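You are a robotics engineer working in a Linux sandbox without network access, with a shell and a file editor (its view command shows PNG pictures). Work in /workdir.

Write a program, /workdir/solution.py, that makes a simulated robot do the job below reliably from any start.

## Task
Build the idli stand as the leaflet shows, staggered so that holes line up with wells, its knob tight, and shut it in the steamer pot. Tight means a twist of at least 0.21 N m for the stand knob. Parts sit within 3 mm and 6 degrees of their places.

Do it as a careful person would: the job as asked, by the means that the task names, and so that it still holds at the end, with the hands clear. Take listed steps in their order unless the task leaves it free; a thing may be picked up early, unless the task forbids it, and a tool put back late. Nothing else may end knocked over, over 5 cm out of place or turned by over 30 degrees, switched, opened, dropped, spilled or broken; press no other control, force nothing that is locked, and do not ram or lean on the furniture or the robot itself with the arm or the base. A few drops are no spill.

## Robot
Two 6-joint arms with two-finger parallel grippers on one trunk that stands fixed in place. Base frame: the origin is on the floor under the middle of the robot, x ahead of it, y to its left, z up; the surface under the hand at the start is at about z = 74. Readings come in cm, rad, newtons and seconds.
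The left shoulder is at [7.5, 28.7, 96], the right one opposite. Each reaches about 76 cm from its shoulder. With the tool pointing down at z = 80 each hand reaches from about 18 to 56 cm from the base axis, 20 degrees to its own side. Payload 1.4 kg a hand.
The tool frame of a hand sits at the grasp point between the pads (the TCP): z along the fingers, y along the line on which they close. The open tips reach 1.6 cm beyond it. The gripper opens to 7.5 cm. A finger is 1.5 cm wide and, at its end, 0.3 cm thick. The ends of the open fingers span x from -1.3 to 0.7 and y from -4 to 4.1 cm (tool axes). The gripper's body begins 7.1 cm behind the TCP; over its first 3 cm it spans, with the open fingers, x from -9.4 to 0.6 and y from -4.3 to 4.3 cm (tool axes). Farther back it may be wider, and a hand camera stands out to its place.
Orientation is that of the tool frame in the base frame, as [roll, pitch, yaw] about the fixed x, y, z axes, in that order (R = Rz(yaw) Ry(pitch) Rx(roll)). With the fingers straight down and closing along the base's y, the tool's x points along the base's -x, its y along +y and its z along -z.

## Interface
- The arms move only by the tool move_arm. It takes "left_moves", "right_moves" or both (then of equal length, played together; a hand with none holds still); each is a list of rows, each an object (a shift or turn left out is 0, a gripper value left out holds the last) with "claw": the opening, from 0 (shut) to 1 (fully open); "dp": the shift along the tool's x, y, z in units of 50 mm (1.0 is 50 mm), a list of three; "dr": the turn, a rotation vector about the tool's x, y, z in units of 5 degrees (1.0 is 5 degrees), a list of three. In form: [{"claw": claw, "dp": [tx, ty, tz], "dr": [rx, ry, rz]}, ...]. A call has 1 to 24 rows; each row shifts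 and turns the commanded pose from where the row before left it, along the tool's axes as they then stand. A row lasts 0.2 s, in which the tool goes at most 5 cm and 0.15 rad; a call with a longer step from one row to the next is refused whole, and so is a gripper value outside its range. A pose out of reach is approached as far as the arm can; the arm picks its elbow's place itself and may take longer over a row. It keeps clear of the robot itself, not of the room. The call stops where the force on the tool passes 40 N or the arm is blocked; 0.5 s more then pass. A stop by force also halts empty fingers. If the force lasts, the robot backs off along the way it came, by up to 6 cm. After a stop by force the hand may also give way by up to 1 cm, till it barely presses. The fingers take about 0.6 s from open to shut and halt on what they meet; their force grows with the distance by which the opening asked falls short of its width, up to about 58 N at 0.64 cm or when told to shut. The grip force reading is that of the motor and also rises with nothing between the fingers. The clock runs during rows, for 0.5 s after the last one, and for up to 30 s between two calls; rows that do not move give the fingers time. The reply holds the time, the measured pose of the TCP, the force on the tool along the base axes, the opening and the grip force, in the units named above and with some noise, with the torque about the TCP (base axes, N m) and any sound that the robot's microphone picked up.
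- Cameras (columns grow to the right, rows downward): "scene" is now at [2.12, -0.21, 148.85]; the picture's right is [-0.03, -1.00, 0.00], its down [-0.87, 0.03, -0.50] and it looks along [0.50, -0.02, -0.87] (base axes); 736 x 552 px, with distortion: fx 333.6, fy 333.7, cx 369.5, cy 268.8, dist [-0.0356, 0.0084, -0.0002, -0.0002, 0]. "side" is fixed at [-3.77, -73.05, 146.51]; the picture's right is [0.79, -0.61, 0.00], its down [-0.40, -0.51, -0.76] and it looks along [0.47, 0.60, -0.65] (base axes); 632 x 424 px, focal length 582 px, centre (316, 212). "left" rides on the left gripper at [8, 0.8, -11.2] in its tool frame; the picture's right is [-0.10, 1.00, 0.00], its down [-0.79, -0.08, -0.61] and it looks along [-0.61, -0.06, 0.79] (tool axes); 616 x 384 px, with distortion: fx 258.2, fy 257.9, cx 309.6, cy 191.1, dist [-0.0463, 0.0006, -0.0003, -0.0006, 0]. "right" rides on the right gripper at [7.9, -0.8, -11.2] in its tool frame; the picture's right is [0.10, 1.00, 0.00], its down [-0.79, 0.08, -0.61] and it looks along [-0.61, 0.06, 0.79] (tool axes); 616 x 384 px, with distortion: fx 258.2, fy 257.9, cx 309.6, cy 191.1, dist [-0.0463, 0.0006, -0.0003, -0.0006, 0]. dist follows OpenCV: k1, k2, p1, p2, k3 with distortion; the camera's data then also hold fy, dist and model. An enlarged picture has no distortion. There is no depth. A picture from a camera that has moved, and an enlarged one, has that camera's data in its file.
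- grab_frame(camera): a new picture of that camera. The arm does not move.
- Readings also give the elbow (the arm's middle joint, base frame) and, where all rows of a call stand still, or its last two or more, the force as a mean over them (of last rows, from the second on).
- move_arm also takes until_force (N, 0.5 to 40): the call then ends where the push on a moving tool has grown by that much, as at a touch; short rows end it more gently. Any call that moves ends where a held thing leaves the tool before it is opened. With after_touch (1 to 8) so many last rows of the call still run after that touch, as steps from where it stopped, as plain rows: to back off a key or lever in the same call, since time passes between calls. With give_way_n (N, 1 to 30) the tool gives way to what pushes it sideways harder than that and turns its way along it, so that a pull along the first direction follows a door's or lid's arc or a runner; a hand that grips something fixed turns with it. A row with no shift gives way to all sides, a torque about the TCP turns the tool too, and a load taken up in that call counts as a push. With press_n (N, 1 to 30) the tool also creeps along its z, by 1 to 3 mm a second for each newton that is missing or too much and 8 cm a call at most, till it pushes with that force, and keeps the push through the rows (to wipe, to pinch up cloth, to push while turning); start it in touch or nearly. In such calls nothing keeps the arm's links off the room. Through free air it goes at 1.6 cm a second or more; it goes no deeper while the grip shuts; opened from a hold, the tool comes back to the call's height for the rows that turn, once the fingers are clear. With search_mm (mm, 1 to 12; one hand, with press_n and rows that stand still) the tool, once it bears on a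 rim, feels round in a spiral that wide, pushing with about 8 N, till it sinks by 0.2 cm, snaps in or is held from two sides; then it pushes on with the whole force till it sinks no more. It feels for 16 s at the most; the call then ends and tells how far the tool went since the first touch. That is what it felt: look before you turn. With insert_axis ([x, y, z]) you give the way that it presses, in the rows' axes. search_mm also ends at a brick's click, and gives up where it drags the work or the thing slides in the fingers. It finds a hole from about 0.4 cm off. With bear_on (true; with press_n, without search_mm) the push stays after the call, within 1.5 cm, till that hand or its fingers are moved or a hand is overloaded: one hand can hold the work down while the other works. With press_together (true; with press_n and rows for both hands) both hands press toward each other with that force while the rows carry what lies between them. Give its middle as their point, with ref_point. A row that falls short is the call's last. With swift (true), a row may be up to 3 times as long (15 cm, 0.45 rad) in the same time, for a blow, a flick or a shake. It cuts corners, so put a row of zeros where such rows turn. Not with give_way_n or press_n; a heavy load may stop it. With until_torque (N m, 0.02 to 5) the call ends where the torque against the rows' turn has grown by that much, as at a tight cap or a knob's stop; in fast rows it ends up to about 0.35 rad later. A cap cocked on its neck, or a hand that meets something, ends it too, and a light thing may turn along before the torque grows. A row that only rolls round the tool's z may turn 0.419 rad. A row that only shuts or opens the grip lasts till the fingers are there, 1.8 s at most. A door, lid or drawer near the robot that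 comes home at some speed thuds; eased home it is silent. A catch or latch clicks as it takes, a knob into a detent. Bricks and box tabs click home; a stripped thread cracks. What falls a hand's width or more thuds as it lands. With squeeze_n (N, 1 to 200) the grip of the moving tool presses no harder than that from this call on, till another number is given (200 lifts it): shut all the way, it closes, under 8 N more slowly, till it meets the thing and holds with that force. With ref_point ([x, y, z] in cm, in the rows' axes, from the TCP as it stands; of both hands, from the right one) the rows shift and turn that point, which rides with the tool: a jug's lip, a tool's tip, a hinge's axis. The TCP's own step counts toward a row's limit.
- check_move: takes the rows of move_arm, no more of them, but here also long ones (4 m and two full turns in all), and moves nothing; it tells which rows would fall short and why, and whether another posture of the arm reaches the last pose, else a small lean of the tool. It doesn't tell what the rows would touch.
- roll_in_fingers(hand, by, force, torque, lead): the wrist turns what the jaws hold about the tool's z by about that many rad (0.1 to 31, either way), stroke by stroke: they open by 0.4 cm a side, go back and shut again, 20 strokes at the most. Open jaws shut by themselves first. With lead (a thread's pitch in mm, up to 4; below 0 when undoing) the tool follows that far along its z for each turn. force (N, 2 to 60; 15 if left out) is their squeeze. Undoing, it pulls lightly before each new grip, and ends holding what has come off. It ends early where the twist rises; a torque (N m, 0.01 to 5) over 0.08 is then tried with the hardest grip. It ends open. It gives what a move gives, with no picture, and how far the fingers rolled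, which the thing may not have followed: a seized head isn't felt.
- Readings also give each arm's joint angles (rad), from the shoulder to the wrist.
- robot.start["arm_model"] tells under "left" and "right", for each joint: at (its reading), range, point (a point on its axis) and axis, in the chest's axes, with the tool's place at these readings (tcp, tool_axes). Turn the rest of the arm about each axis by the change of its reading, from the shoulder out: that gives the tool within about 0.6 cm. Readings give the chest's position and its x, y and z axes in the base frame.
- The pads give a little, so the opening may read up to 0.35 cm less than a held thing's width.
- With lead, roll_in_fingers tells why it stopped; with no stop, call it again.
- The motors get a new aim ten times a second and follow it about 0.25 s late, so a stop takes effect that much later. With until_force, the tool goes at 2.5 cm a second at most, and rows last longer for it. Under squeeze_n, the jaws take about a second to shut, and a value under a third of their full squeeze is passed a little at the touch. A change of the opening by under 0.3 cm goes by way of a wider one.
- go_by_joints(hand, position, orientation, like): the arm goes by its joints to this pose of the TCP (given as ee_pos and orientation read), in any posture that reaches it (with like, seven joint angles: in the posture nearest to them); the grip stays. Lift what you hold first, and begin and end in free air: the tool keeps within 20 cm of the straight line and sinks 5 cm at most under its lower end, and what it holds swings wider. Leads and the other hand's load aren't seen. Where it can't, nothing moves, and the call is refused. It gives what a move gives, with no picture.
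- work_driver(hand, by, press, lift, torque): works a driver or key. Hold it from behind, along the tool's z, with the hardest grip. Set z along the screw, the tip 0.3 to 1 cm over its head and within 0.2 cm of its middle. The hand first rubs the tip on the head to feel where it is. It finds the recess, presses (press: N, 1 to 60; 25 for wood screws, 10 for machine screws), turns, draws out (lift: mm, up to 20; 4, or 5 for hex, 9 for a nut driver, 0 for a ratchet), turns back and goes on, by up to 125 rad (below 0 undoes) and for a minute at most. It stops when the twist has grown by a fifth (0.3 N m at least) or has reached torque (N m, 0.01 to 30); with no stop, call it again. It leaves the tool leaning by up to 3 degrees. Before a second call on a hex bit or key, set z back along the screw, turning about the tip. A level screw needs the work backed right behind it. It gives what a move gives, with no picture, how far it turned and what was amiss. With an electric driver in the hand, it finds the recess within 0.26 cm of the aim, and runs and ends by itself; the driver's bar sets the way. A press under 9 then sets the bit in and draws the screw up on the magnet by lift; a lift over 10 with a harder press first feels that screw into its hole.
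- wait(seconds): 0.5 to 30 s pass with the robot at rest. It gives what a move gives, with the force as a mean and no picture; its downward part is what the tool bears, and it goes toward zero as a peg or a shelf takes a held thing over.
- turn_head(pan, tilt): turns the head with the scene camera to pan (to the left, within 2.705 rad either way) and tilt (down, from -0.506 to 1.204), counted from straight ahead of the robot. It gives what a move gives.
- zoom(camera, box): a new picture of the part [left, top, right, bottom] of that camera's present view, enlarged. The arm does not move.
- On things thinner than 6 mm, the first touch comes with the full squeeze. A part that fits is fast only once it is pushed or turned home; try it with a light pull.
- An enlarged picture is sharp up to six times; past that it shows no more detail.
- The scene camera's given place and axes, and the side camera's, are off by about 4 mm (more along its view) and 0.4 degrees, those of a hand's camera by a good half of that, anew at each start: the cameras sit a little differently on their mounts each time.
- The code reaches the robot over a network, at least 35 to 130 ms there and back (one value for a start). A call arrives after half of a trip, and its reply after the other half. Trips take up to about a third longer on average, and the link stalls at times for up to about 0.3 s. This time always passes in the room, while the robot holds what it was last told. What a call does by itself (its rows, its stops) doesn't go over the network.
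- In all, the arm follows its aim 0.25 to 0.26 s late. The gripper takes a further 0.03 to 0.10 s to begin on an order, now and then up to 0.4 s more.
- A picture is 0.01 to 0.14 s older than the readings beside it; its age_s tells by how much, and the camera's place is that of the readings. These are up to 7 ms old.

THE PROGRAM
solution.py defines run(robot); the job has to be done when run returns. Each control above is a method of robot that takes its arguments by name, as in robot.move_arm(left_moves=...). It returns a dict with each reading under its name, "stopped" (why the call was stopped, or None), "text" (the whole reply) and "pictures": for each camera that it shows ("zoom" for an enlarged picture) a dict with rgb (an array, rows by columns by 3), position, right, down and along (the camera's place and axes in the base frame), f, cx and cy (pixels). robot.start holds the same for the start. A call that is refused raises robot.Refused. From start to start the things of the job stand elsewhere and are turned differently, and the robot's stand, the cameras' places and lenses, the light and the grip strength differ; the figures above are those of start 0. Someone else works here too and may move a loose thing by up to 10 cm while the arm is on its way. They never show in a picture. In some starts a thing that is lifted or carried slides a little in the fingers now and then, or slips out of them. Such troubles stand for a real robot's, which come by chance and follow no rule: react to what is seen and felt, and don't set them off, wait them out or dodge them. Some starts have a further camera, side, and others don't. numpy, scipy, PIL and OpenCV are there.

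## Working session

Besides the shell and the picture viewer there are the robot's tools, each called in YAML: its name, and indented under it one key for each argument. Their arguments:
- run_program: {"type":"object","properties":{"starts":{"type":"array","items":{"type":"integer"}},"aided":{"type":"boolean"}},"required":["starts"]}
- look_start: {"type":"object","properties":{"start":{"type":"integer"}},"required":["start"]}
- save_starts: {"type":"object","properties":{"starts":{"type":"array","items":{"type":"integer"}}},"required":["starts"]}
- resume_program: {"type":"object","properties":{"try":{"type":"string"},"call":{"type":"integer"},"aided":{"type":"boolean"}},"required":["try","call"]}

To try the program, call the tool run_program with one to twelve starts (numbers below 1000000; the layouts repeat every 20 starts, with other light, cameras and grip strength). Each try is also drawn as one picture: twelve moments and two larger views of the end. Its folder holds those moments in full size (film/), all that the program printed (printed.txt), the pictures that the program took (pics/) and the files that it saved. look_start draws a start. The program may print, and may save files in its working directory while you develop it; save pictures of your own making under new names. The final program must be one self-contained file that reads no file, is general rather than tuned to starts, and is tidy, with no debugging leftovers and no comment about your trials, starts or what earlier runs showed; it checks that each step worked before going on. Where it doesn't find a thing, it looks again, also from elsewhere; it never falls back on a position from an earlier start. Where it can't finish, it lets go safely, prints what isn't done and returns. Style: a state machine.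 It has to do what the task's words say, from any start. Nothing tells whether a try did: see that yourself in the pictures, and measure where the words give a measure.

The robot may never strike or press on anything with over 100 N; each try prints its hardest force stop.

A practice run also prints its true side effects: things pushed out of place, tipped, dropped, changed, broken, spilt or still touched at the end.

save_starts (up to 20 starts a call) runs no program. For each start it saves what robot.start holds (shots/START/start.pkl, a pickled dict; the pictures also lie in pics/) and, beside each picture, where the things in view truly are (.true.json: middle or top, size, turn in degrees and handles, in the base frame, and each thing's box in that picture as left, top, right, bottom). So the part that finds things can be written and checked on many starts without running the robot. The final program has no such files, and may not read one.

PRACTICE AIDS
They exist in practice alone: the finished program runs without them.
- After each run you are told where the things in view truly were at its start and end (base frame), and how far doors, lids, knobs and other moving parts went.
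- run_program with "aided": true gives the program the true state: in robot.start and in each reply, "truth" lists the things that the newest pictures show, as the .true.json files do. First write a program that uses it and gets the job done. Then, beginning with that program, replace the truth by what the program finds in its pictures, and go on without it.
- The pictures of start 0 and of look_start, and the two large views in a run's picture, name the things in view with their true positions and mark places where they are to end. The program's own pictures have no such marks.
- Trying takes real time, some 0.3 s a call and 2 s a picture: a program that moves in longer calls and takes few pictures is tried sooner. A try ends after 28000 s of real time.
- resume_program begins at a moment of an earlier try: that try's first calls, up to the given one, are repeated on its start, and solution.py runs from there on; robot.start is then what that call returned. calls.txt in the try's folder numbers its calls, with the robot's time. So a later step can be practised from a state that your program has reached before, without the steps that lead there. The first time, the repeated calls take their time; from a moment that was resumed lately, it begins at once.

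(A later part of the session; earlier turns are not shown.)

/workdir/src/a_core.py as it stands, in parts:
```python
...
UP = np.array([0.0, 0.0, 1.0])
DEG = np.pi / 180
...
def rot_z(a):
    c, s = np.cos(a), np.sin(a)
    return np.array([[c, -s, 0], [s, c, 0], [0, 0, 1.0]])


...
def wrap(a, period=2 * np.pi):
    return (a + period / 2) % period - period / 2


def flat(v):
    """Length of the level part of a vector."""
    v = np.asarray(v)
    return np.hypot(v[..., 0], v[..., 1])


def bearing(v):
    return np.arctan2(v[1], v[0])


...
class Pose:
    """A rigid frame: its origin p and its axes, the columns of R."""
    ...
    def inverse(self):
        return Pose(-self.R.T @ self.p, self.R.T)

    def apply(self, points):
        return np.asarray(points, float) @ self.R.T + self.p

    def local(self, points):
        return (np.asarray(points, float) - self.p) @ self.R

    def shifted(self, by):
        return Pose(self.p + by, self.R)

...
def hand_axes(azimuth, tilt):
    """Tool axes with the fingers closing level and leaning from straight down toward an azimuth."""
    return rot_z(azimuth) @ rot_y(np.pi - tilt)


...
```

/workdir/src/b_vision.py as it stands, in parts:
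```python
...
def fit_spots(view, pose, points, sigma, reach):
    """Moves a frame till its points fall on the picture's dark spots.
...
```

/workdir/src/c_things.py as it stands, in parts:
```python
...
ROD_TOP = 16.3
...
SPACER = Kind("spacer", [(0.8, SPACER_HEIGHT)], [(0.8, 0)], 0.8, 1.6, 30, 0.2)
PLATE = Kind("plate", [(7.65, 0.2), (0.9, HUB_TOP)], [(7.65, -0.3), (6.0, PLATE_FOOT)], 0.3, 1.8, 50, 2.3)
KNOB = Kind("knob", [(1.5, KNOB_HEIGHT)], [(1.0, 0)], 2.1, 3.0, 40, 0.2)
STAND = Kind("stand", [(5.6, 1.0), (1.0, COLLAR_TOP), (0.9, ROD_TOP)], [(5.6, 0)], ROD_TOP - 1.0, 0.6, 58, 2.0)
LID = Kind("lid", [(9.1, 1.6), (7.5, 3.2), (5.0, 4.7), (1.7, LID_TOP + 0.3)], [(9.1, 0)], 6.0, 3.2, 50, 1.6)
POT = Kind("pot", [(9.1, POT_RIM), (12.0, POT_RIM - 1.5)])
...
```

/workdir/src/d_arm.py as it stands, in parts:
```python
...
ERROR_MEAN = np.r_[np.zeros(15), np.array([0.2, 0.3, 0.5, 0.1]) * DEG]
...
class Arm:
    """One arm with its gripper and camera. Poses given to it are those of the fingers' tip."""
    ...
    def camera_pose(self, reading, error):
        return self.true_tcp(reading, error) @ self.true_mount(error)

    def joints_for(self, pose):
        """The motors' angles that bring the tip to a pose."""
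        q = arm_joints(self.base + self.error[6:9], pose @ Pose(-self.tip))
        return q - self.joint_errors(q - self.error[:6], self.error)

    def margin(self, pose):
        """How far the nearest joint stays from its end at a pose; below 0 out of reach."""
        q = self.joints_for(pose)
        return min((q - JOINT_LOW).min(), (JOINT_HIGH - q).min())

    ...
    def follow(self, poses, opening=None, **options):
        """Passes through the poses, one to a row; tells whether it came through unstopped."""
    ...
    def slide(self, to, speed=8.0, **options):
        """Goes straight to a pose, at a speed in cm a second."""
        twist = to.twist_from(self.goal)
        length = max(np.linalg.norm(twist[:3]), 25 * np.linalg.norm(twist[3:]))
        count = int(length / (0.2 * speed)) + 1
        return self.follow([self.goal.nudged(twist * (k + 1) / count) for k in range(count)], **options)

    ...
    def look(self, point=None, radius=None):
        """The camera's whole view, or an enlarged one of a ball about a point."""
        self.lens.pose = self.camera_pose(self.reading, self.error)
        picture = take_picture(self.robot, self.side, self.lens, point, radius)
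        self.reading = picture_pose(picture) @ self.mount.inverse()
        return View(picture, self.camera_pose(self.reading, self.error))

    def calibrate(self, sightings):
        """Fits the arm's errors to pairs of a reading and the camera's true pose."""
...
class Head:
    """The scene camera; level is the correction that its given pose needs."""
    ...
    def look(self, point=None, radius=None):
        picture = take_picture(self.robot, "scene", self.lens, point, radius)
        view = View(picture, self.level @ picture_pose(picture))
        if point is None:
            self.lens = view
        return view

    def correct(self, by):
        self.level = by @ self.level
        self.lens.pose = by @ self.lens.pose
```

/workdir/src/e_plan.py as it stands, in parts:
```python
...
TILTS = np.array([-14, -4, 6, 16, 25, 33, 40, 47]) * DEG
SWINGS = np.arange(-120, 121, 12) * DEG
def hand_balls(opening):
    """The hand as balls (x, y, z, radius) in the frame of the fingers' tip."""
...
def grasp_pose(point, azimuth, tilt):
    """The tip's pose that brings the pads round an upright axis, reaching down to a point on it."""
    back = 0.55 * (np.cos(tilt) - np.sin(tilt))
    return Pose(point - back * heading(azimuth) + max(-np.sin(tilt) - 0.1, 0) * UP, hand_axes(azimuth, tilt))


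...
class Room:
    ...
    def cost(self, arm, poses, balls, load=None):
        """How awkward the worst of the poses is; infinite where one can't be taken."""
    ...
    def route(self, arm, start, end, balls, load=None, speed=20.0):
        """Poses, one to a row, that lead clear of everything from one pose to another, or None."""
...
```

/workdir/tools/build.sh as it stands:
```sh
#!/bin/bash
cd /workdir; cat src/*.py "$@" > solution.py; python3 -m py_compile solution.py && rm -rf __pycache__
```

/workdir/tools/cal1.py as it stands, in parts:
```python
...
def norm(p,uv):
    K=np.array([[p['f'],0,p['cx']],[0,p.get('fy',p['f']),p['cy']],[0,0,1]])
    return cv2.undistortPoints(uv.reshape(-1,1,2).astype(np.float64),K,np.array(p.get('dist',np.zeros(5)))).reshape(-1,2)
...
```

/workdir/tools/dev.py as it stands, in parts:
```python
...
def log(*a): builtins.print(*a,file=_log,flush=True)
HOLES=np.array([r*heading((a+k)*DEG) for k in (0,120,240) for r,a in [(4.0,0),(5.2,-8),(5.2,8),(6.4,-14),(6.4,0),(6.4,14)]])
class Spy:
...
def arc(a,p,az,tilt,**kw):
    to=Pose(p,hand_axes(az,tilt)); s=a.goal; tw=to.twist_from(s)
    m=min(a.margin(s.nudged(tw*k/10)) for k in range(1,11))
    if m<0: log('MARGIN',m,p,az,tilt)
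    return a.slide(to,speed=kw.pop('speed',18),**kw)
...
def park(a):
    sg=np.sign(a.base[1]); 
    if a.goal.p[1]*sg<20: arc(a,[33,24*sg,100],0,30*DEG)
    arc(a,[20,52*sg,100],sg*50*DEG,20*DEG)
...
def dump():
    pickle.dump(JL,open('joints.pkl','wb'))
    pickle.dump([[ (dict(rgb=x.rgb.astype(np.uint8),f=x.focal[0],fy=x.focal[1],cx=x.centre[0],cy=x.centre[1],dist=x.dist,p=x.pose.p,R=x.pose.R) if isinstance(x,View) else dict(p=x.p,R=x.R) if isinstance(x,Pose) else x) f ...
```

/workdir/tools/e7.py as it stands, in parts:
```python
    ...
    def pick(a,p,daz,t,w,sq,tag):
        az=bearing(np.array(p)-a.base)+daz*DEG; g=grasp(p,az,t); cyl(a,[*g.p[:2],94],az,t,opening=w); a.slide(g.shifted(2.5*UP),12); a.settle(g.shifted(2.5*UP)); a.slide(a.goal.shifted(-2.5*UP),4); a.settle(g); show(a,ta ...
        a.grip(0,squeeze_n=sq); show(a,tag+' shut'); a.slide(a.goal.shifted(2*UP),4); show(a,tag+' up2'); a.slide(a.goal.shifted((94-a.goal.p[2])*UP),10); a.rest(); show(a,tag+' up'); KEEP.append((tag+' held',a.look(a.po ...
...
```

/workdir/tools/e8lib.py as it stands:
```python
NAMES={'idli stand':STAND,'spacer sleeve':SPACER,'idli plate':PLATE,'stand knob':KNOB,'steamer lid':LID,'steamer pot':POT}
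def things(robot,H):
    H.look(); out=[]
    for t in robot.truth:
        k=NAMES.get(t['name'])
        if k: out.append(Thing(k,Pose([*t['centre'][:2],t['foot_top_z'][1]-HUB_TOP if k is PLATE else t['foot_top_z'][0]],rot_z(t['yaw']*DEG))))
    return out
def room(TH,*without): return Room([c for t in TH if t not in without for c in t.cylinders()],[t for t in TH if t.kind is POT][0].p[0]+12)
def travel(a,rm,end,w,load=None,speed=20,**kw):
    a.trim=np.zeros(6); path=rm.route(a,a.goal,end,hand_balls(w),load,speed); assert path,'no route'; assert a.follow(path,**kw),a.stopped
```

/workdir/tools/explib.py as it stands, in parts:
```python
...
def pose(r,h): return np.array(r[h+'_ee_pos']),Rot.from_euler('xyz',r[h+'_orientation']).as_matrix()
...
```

View /workdir/v/a.png

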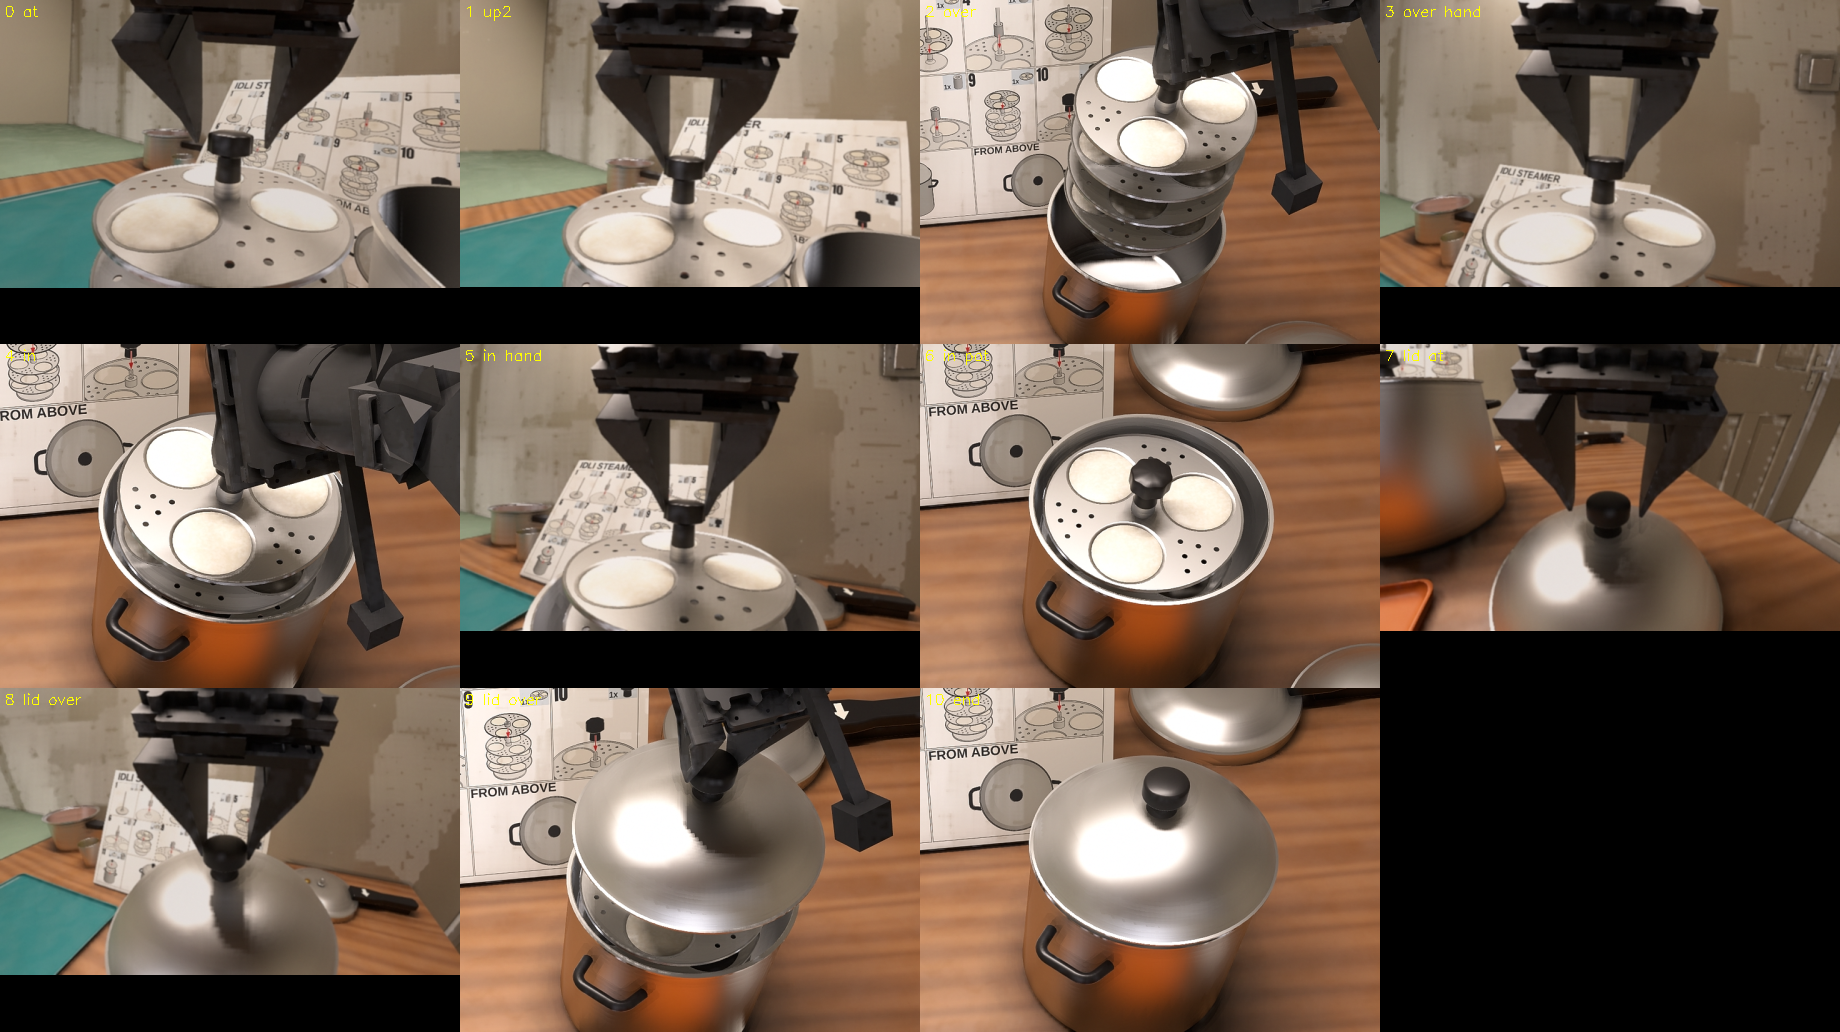

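```bash
cd /workdir
sed -i 's/0.3, 1.8, 50, 2.3)/0.3, 1.8, 50, 1.5)/; s/0.6, 58, 2.0)/0.6, 58, 1.2)/; s/3.2, 50, 1.6)/3.2, 50, 1.0)/' src/c_things.py
cat > tools/e12.py <<'E'
def run(robot):
    try: go(robot)
    finally: pickle.dump(D,open('data.pkl','wb'))
D=[]
def rec(tag,v,robot,**kw):
    D.append(dict(tag=tag,png=cv2.imencode('.png',v.rgb.astype(np.uint8))[1],f=v.focal[0],fy=v.focal[1],cx=v.centre[0],cy=v.centre[1],dist=v.dist,p=v.pose.p,R=v.pose.R,truth=robot.truth,**kw)); return v
def go(robot):
    robot=Spy(robot); L,R=Arm(robot,'left'),Arm(robot,'right'); H=Head(robot); robot.turn_head(pan=-0.05,tilt=1.05)
    park(L); park(R); rec('scene',H.look(),robot); P=[]
    for y in (-38,-4,30): rec('tile',H.look(np.array([41,y,75.]),25),robot)
    H.look(); TH=things(robot,H); T=robot.truth
    for t in [t for t in T if t['name']=='idli plate']:
        v=rec('plate',H.look(t['centre'],9.5),robot,at=t['centre']); p,u=fit_spots(v,Pose(t['centre'],rot_z((t['yaw']+30)*DEG)),HOLES,np.array([1,1,1,.05,.05,.05]),50); P.append((p,t))
    for t in TH:
        if t.kind in (STAND,POT,LID,KNOB): rec(t.kind.name,H.look(t.p+{STAND:7,POT:13,LID:3,KNOB:2}[t.kind]*UP,{STAND:10,POT:13,LID:11,KNOB:3}[t.kind]),robot,at=t.p)
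    E=np.array([p.p for p,t in P]); X=np.array([[*t['centre'][:2],t['centre'][2]] for p,t in P])
    r=Rotation.align_vectors(X-X.mean(0),E-E.mean(0))[0].as_matrix(); by=Pose(X.mean(0)-r@E.mean(0),r); H.correct(by); D.append(dict(tag='level',p=by.p,R=by.R,plates=[((by@p).p,(by@p).R) for p,t in P]))
    marks=np.vstack([(by@p).apply(HOLES) for p,t in P]); C=X
    for a in (L,R):
        sg=np.sign(a.base[1]); arc(a,[33,24*sg,100],0,30*DEG); cand=[]
        for x,y,daz,tilt in itertools.product(range(24,58,8),range(0,45,8) if sg>0 else range(-12,16,8),(-30,0,30),(0,20,40)):
            p=np.array([x,y,95.]); az=bearing(C.mean(0)-p)+daz*DEG; q=Pose(p,hand_axes(az,tilt*DEG))
            if a.margin(q)<0.3 or flat(p-a.base)<26 or abs(wrap(az-bearing(p-a.base)))>1.6: continue
            d=(q@a.eye).local(C); u=d[:,:2]/d[:,2:]; vis=(d[:,2]>0)&(u[:,1]<-0.2)&(u[:,1]>-0.65)&(abs(u[:,0])<1)
            if vis.sum()>=2: cand.append((a.joints_for(q)*[2,2,1,1,2,1],p,az,tilt*DEG,C[vis].mean(0)))
        Q=np.array([c[0] for c in cand]); pick=[int(np.argmin(np.linalg.norm(Q-Q.mean(0),axis=1)))]
        while len(pick)<7: pick.append(int(np.argmax(np.linalg.norm(Q[:,None]-Q[pick],axis=2).min(1))))
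        S=[]
        for i in sorted(pick,key=lambda i:Q[i,5]):
            _,p,az,tilt,c=cand[i]; arc(a,p,az,tilt); v=a.look(c,12); raw=a.camera_pose(a.reading,ERROR_MEAN)
            pivot=Pose(v.pose.p); w,u=fit_spots(v,pivot,pivot.local(marks),np.array([2,2,2,.1,.1,.1]),0.15*v.focal[0]); seen=pivot@w.inverse()@v.pose
            rec('cal',v,robot,side=a.side,reading=(a.reading.p,a.reading.R),raw=(raw.p,raw.R),seen=(seen.p,seen.R),n=u.sum())
            if u.sum()>=18: S.append((a.reading,seen)); a.calibrate(S)
        D.append(dict(tag='arm',side=a.side,error=a.error,mount=(a.mount.p,a.mount.R),base=a.base,n=len(S)))
        if len(S)>=4:
            rng=np.random.default_rng(int(robot.start['left_ee_pos'][0]*100))
            for k in ([PLATE,STAND] if a is L else [SPACER,SPACER,KNOB,LID,STAND]):
                opts=[t for t in TH if t.kind is k]; th=opts[rng.integers(len(opts))]; top=th.p+(ROD_TOP+2 if k is STAND else k.grip)*UP; w=3.1 if k is STAND else k.opening
                c=[(room(TH,th).cost(a,[grasp_pose(top+dz*UP,az,t) for dz in (0,6.5)],hand_balls(w))+rng.uniform(0,1),t,az) for t in TILTS[2:] for az in bearing(top-a.base)+SWINGS[::2]]
                c0,t,az=min(c)
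                if c0>4: continue
                g=grasp_pose(top,az,t); a.trim=np.zeros(6); path=room(TH).route(a,a.goal,g.shifted(6.5*UP),hand_balls(w))
                if not path: continue
                a.follow(path,opening=w); rad={PLATE:9,LID:10}.get(k,3)
                rec('hover',a.look(top-(2 if k is STAND else 0)*UP,rad),robot,kind=k.name,at=th.p,yaw=th.pose.yaw,tip=(a.pose.p,a.pose.R),w=a.opening,tilt=t)
                now=[np.array(x['centre']) for x in robot.truth if NAMES.get(x['name']) is k]
                if now and min(flat(x-th.p) for x in now)>0.4: log('MOVED',k.name); TH=things(robot,H); continue
                a.slide(g,8); rec('near',a.look(top-(2 if k is STAND else 0)*UP,rad),robot,kind=k.name,at=th.p,yaw=th.pose.yaw,tip=(a.pose.p,a.pose.R),w=a.opening,tilt=t); a.slide(g.shifted(6.5*UP),14)
        a.follow(room(TH).route(a,a.goal,Pose([20,52*sg,100],hand_axes(sg*50*DEG,20*DEG)),hand_balls(a.opening)))
E
tools/build.sh tools/dev.py tools/e8lib.py tools/e12.py
```

```text
(no output)
```

run_program:
  starts: [20,21,23,25,26,28,32,35]
  aided: true

```text
start 20: the program ran to its end; ended at 99 s after 85 calls; force stops 0; side effects: none; picture: runs/017_start20/film.png
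truly, at the start (base frame, cm): idli stand middle [50.1, -3.8, 82.1], turned 79.0 degrees; spacer sleeve middle [34.5, -3.1, 75.0], turned -71.0 degrees; idli plate middle [36.7, 36.1, 75.5], turned -89.0 degrees; spacer sleeve middle [26.4, -21.1, 75.0], turned -155.0 degrees; idli plate middle [36.9, 18.1, 75.5], turned -64.0 degrees; spacer sleeve middle [61.2, -7.6, 75.0], turned -143.0 degrees; idli plate middle [54.8, 36.4, 75.5], turned -129.0 degrees; spacer sleeve middle [30.4, 2.4, 75.0], turned -115.0 degrees; idli plate middle [55.0, 18.3, 75.5], turned -79.0 degrees; steamer pot middle [54.7, -27.0, 81.8], turned -45.0 degrees; steamer lid middle [38.2, -40.5, 77.8], turned -90.0 degrees; stand knob middle [35.4, -17.0, 76.0], turned -104.0 degrees; orange tray middle [34.7, -18.5, 74.5], turned -90.0 degrees; teal tray middle [45.9, 27.2, 74.5], turned -89.0 degrees
truly, at the end (base frame, cm): idli stand middle [50.1, -3.8, 82.1], turned 79.0 degrees; spacer sleeve middle [34.5, -3.1, 75.0], turned -71.0 degrees; idli plate middle [36.7, 36.1, 75.5], turned -89.0 degrees; spacer sleeve middle [26.4, -21.1, 75.0], turned -155.0 degrees; idli plate middle [36.9, 18.1, 75.5], turned -64.0 degrees; spacer sleeve middle [61.2, -7.6, 75.0], turned -143.0 degrees; idli plate middle [54.8, 36.4, 75.5], turned -129.0 degrees; spacer sleeve middle [30.4, 2.4, 75.0], turned -115.0 degrees; idli plate middle [55.0, 18.3, 75.5], turned -79.0 degrees; steamer pot middle [54.7, -27.0, 81.8], turned -45.0 degrees; steamer lid middle [38.2, -40.5, 77.8], turned -90.0 degrees; stand knob middle [35.4, -17.0, 76.0], turned -104.0 degrees

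start 21: the program ran to its end; ended at 93 s after 82 calls; force stops 0; side effects: none; picture: runs/017_start21/film.png
truly, at the start (base frame, cm): idli stand middle [45.0, -13.8, 82.1], turned -1.0 degrees; spacer sleeve middle [23.2, -13.9, 75.0], turned 116.0 degrees; idli plate middle [32.8, 24.0, 75.5], turned -93.0 degrees; spacer sleeve middle [36.5, -9.0, 75.0], turned -84.0 degrees; idli plate middle [31.8, 6.0, 75.5], turned -68.0 degrees; spacer sleeve middle [29.3, -15.1, 75.0], turned 170.0 degrees; idli plate middle [50.8, 23.1, 75.5], turned -133.0 degrees; spacer sleeve middle [27.2, -40.1, 75.0], turned -3.0 degrees; idli plate middle [49.9, 5.0, 75.5], turned -83.0 degrees; steamer pot middle [49.7, -37.0, 81.8], turned -45.0 degrees; steamer lid middle [33.2, -50.5, 77.8], turned -90.0 degrees; stand knob middle [21.2, -31.0, 75.6], turned -94.0 degrees; teal tray middle [41.3, 14.5, 74.5], turned -93.0 degrees; orange tray middle [29.7, -28.5, 74.5], turned -90.0 degrees
truly, at the end (base frame, cm): idli stand middle [45.0, -13.8, 82.1], turned -1.0 degrees; spacer sleeve middle [23.2, -13.9, 75.0], turned 116.0 degrees; idli plate middle [32.8, 24.0, 75.5], turned -93.0 degrees; spacer sleeve middle [36.5, -9.0, 75.0], turned -84.0 degrees; idli plate middle [31.8, 6.0, 75.5], turned -68.0 degrees; spacer sleeve middle [29.3, -15.1, 75.0], turned 170.0 degrees; idli plate middle [50.8, 23.1, 75.5], turned -133.0 degrees; spacer sleeve middle [27.2, -40.1, 75.0], turned -3.0 degrees; idli plate middle [49.9, 5.0, 75.5], turned -83.0 degrees; steamer pot middle [49.7, -37.0, 81.8], turned -45.0 degrees; steamer lid middle [33.2, -50.5, 77.8], turned -90.0 degrees; stand knob middle [21.2, -31.0, 75.6], turned -94.0 degrees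; orange tray middle [29.7, -28.5, 74.5], turned -90.0 degrees

start 23: the program ran to its end; ended at 109 s after 85 calls; force stops 0; side effects: none; picture: runs/017_start23/film.png
truly, at the start (base frame, cm): idli stand middle [47.3, 3.8, 82.1], turned 5.0 degrees; spacer sleeve middle [37.6, -10.6, 75.0], turned -61.0 degrees; idli plate middle [47.0, 39.9, 75.5], turned -91.0 degrees; spacer sleeve middle [36.1, -22.2, 75.0], turned 161.0 degrees; idli plate middle [46.6, 21.8, 75.5], turned -66.0 degrees; spacer sleeve middle [60.0, 2.3, 75.0], turned -139.0 degrees; idli plate middle [65.1, 39.6, 75.5], turned -131.0 degrees; spacer sleeve middle [43.7, -25.4, 75.0], turned 113.0 degrees; idli plate middle [64.7, 21.5, 75.5], turned -81.0 degrees; steamer pot middle [64.7, -22.0, 81.8], turned -45.0 degrees; steamer lid middle [47.6, -33.9, 78.4], turned -90.0 degrees; stand knob middle [37.2, 3.9, 75.6], turned 168.0 degrees; orange tray middle [44.7, -13.5, 74.5], turned -90.0 degrees; teal tray middle [55.9, 30.7, 74.5], turned -91.0 degrees
truly, at the end (base frame, cm): idli stand middle [47.3, 3.8, 82.1], turned 5.0 degrees; spacer sleeve middle [37.6, -10.6, 75.0], turned -61.0 degrees; idli plate middle [47.0, 39.9, 75.5], turned -91.0 degrees; spacer sleeve middle [36.1, -22.2, 75.0], turned 161.0 degrees; idli plate middle [46.6, 21.8, 75.5], turned -66.0 degrees; spacer sleeve middle [60.0, 2.3, 75.0], turned -139.0 degrees; idli plate middle [65.1, 39.6, 75.5], turned -131.0 degrees; spacer sleeve middle [43.7, -25.4, 75.0], turned 113.0 degrees; idli plate middle [64.7, 21.5, 75.5], turned -81.0 degrees; steamer pot middle [64.7, -22.0, 81.8], turned -45.0 degrees; steamer lid middle [47.6, -33.9, 78.4], turned -90.0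 degrees; stand knob middle [37.2, 3.9, 75.6], turned 168.0 degrees

start 25: the program ran to its end; ended at 67 s after 61 calls; force stops 0; side effects: none; picture: runs/017_start25/film.png
truly, at the start (base frame, cm): idli stand middle [57.0, 2.0, 82.1], turned 177.0 degrees; spacer sleeve middle [26.0, -0.1, 75.0], turned -138.0 degrees; idli plate middle [35.6, 36.6, 75.5], turned -88.0 degrees; spacer sleeve middle [31.0, -3.5, 75.0], turned -76.0 degrees; idli plate middle [36.1, 18.5, 75.5], turned -63.0 degrees; spacer sleeve middle [37.1, 0.1, 75.0], turned -104.0 degrees; idli plate middle [53.7, 37.0, 75.5], turned -128.0 degrees; spacer sleeve middle [45.8, -5.5, 75.0], turned 112.0 degrees; idli plate middle [54.2, 19.0, 75.5], turned -78.0 degrees; steamer pot middle [54.7, -27.0, 81.8], turned -45.0 degrees; steamer lid middle [38.2, -40.5, 77.8], turned -90.0 degrees; stand knob middle [50.3, -7.7, 75.6], turned 82.0 degrees; teal tray middle [44.9, 27.8, 74.5], turned -88.0 degrees; orange tray middle [32.3, -17.6, 74.5], turned -90.0 degrees
truly, at the end (base frame, cm): idli stand middle [57.0, 2.0, 82.1], turned 177.0 degrees; spacer sleeve middle [26.0, -0.1, 75.0], turned -138.0 degrees; idli plate middle [35.6, 36.6, 75.5], turned -88.0 degrees; spacer sleeve middle [31.0, -3.5, 75.0], turned -76.0 degrees; idli plate middle [36.1, 18.5, 75.5], turned -63.0 degrees; spacer sleeve middle [37.1, 0.1, 75.0], turned -104.0 degrees; idli plate middle [53.7, 37.0, 75.5], turned -128.0 degrees; spacer sleeve middle [45.8, -5.5, 75.0], turned 112.0 degrees; idli plate middle [54.2, 19.0, 75.5], turned -78.0 degrees; steamer pot middle [54.7, -27.0, 81.8], turned -45.0 degrees; steamer lid middle [38.2, -40.5, 77.8], turned -90.0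 degrees; stand knob middle [50.3, -7.7, 75.6], turned 82.0 degrees; teal tray middle [44.9, 27.8, 74.5], turned -88.0 degrees

start 26: the program ran to its end; ended at 97 s after 84 calls; force stops 0; side effects: none; picture: runs/017_start26/film.png
truly, at the start (base frame, cm): idli stand middle [51.6, -13.3, 82.1], turned -82.0 degrees; spacer sleeve middle [32.9, -33.4, 75.4], turned -35.0 degrees; idli plate middle [36.4, 25.0, 75.5], turned -94.0 degrees; spacer sleeve middle [35.7, -23.8, 75.4], turned -28.0 degrees; idli plate middle [35.3, 6.9, 75.5], turned -69.0 degrees; spacer sleeve middle [36.4, -6.0, 75.0], turned 48.0 degrees; idli plate middle [54.5, 23.9, 75.5], turned -134.0 degrees; spacer sleeve middle [61.4, -18.6, 75.0], turned 26.0 degrees; idli plate middle [53.3, 5.8, 75.5], turned -84.0 degrees; steamer pot middle [54.7, -37.0, 81.8], turned -45.0 degrees; steamer lid middle [38.2, -50.5, 77.8], turned -90.0 degrees; stand knob middle [32.8, -13.1, 75.6], turned -24.0 degrees; orange tray middle [33.7, -28.9, 74.5], turned -89.0 degrees; teal tray middle [44.9, 15.4, 74.5], turned -94.0 degrees
truly, at the end (base frame, cm): idli stand middle [49.0, -20.7, 82.1], turned -84.0 degrees; spacer sleeve middle [32.9, -33.4, 75.4], turned -35.0 degrees; idli plate middle [36.4, 25.0, 75.5], turned -94.0 degrees; spacer sleeve middle [35.7, -23.8, 75.4], turned -28.0 degrees; idli plate middle [35.3, 6.9, 75.5], turned -69.0 degrees; spacer sleeve middle [36.4, -6.0, 75.0], turned 48.0 degrees; idli plate middle [54.5, 23.9, 75.5], turned -134.0 degrees; spacer sleeve middle [61.4, -18.6, 75.0], turned 26.0 degrees; idli plate middle [53.3, 5.8, 75.5], turned -84.0 degrees; steamer pot middle [54.7, -37.0, 81.8], turned -45.0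 degrees; steamer lid middle [38.2, -50.5, 77.8], turned -90.0 degrees; stand knob middle [32.8, -13.1, 75.6], turned -24.0 degrees; orange tray middle [33.7, -28.9, 74.5], turned -89.0 degrees

start 28: the program ran to its end; ended at 101 s after 78 calls; force stops 0; side effects: none; picture: runs/017_start28/film.png
truly, at the start (base frame, cm): idli stand middle [39.0, -7.3, 82.1], turned -8.0 degrees; spacer sleeve middle [19.8, -8.4, 75.0], turned 18.0 degrees; idli plate middle [26.3, 30.5, 75.5], turned -91.0 degrees; spacer sleeve middle [23.1, -14.1, 75.0], turned -50.0 degrees; idli plate middle [25.9, 12.4, 75.5], turned -66.0 degrees; spacer sleeve middle [49.9, -9.9, 75.0], turned 154.0 degrees; idli plate middle [44.4, 30.2, 75.5], turned -131.0 degrees; spacer sleeve middle [24.9, -30.8, 75.4], turned -79.0 degrees; idli plate middle [44.0, 12.1, 75.5], turned -81.0 degrees; steamer pot middle [44.7, -32.0, 81.8], turned -45.0 degrees; steamer lid middle [28.2, -45.5, 77.8], turned -90.0 degrees; stand knob middle [27.6, -1.6, 75.6], turned 161.0 degrees; orange tray middle [23.3, -23.6, 74.5], turned -95.0 degrees; teal tray middle [35.1, 21.3, 74.5], turned -91.0 degrees; leaflet middle [67.0, -7.1, 87.3], turned -90.0 degrees; paste cup middle [64.7, 21.5, 77.6], turned -90.0 degrees
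truly, at the end (base frame, cm): idli stand middle [39.0, -7.3, 82.1], turned -8.0 degrees; spacer sleeve middle [19.8, -8.4, 75.0], turned 18.0 degrees; idli plate middle [26.3, 30.5, 75.5], turned -91.0 degrees; spacer sleeve middle [23.1, -14.1, 75.0], turned -50.0 degrees; idli plate middle [25.9, 12.4, 75.5], turned -66.0 degrees; spacer sleeve middle [49.9, -9.9, 75.0], turned 154.0 degrees; idli plate middle [44.4, 30.2, 75.5], turned -131.0 degrees; spacer sleeve middle [24.9, -30.8, 75.4], turned -79.0 degrees; idli plate middle [44.0, 12.1, 75.5], turned -81.0 degrees; steamer pot middle [44.7, -32.0, 81.8], turned -45.0 degrees; steamer lid middle [28.2, -45.5, 77.8], turned -90.0 degrees; stand knob middle [27.6, -1.6, 75.6], turned 161.0 degrees; orange tray middle [23.3, -23.6, 74.5], turned -95.0 degrees; teal tray middle [35.1, 21.3, 74.5], turned -91.0 degrees

start 32: the program ran to its end; ended at 99 s after 85 calls; force stops 0; side effects: none; picture: runs/017_start32/film.png
truly, at the start (base frame, cm): idli stand middle [35.5, 8.7, 82.1], turned 83.0 degrees; spacer sleeve middle [33.7, -20.6, 75.0], turned 26.0 degrees; idli plate middle [37.9, 45.3, 75.5], turned -91.0 degrees; spacer sleeve middle [26.2, 5.7, 75.0], turned 74.0 degrees; idli plate middle [37.7, 27.2, 75.5], turned -66.0 degrees; spacer sleeve middle [26.4, -5.9, 75.0], turned 161.0 degrees; idli plate middle [56.0, 45.1, 75.5], turned -131.0 degrees; spacer sleeve middle [54.3, 2.3, 75.0], turned -155.0 degrees; idli plate middle [55.8, 27.0, 75.5], turned -81.0 degrees; steamer pot middle [54.7, -17.0, 81.8], turned -45.0 degrees; steamer lid middle [37.6, -29.0, 78.4], turned -93.0 degrees; stand knob middle [26.4, 1.7, 75.6], turned -1.0 degrees;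 orange tray middle [34.7, -8.5, 74.5], turned -90.0 degrees; teal tray middle [46.8, 36.2, 74.5], turned -91.0 degrees
truly, at the end (base frame, cm): idli stand middle [35.5, 8.7, 82.1], turned 83.0 degrees; spacer sleeve middle [33.7, -20.6, 75.0], turned 26.0 degrees; idli plate middle [37.9, 45.3, 75.5], turned -91.0 degrees; spacer sleeve middle [26.2, 5.7, 75.0], turned 74.0 degrees; idli plate middle [37.7, 27.2, 75.5], turned -66.0 degrees; spacer sleeve middle [26.4, -5.9, 75.0], turned 161.0 degrees; idli plate middle [56.0, 45.1, 75.5], turned -131.0 degrees; spacer sleeve middle [54.3, 2.3, 75.0], turned -155.0 degrees; idli plate middle [55.8, 27.0, 75.5], turned -81.0 degrees; steamer pot middle [54.7, -17.0, 81.8], turned -45.0 degrees; steamer lid middle [37.6, -29.0, 78.4], turned -93.0 degrees; stand knob middle [26.4, 1.7, 75.6], turned -1.0 degrees; teal tray middle [46.8, 36.2, 74.5], turned -91.0 degrees

start 35: the program ran to its end; ended at 108 s after 85 calls; force stops 0; side effects: none; picture: runs/017_start35/film.png
truly, at the start (base frame, cm): idli stand middle [39.9, -11.8, 82.1], turned 173.0 degrees; spacer sleeve middle [19.7, -9.4, 75.0], turned -114.0 degrees; idli plate middle [25.0, 24.4, 75.5], turned -90.0 degrees; spacer sleeve middle [48.8, -19.2, 75.0], turned -85.0 degrees; idli plate middle [25.1, 6.3, 75.5], turned -65.0 degrees; spacer sleeve middle [53.1, -15.5, 75.0], turned 144.0 degrees; idli plate middle [43.1, 24.4, 75.5], turned -130.0 degrees; spacer sleeve middle [29.2, -16.3, 75.0], turned -158.0 degrees; idli plate middle [43.2, 6.3, 75.5], turned -80.0 degrees; steamer pot middle [44.7, -37.0, 81.8], turned -45.0 degrees; steamer lid middle [28.2, -50.5, 77.8], turned -90.0 degrees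; stand knob middle [22.8, -15.6, 75.6], turned 46.0 degrees; orange tray middle [23.7, -29.9, 74.5], turned -91.0 degrees; teal tray middle [34.1, 15.3, 74.5], turned -90.0 degrees; leaflet middle [67.1, -14.1, 87.3], turned -90.0 degrees; paste cup middle [64.7, 16.5, 77.6], turned -90.0 degrees
truly, at the end (base frame, cm): idli stand middle [38.9, -18.8, 82.1], turned 174.0 degrees; spacer sleeve middle [19.7, -9.4, 75.0], turned -114.0 degrees; idli plate middle [25.0, 24.4, 75.5], turned -90.0 degrees; spacer sleeve middle [48.8, -19.2, 75.0], turned -85.0 degrees; idli plate middle [25.1, 6.3, 75.5], turned -65.0 degrees; spacer sleeve middle [53.1, -15.5, 75.0], turned 144.0 degrees; idli plate middle [43.1, 24.4, 75.5], turned -130.0 degrees; spacer sleeve middle [29.2, -16.3, 75.0], turned -158.0 degrees; idli plate middle [43.2, 6.3, 75.5], turned -80.0 degrees; steamer pot middle [44.7, -37.0, 81.8], turned -45.0 degrees; steamer lid middle [28.2, -50.5, 77.8], turned -90.0 degrees; stand knob middle [22.8, -15.6, 75.6], turned 46.0 degrees; orange tray middle [23.7, -29.9, 74.5], turned -91.0 degrees
```

```bash
cd /workdir; ls -la runs/017*/data.pkl | awk '{print $5,$9}'; cat runs/017*/log.txt | cut -c1-200 | head -20
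```

```text
15093099 runs/017_start20/data.pkl
13530909 runs/017_start21/data.pkl
14541896 runs/017_start23/data.pkl
11797578 runs/017_start25/data.pkl
14154976 runs/017_start26/data.pkl
12995757 runs/017_start28/data.pkl
14756366 runs/017_start32/data.pkl
14036092 runs/017_start35/data.pkl
MOVED stand
  ! 58 move_arm None ["right hand out of reach, approached as far as the arm can: row 5 (row 5: the arm would meet the robot's body; short by 1.1 cm and 0.0 rad)"]
  ! 68 move_arm None ["right hand out of reach, approached as far as the arm can: row 4 (row 4: the arm would meet the robot's body; short by 1.4 cm and 0.0 rad)"]
MOVED stand
```

```bash
cd /workdir; ls; ls src tools runs | head -100
```

```text
pics
runs
shots
solution.py
src
start0
tools
v
runs:
002_start5
003_start5
004_start1
004_start5
004_start8
005_start1
005_start5
005_start9
006_start4
007_start13
007_start19
007_start4
008_start4
009_start4
010_start9
011_start9
012_start9
013_start9
014_start9
015_start9
016_start9
017_start20
017_start21
017_start23
017_start25
017_start26
017_start28
017_start32
017_start35

src:
a_core.py
b_vision.py
c_things.py
d_arm.py
e_plan.py

tools:
build.sh
cal1.py
cal2.py
cal3.py
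cal4.py
dev.py
e1.py
e10.py
e11.py
e12.py
e2.py
e3.py
e4.py
e5.py
e6.py
e7.py
e8.py
e8lib.py
e9.py
embed.py
explib.py
ik.py
keep.py
kin.py
lib.py
offlib.py
res.py
sheet.py
tile.py
```

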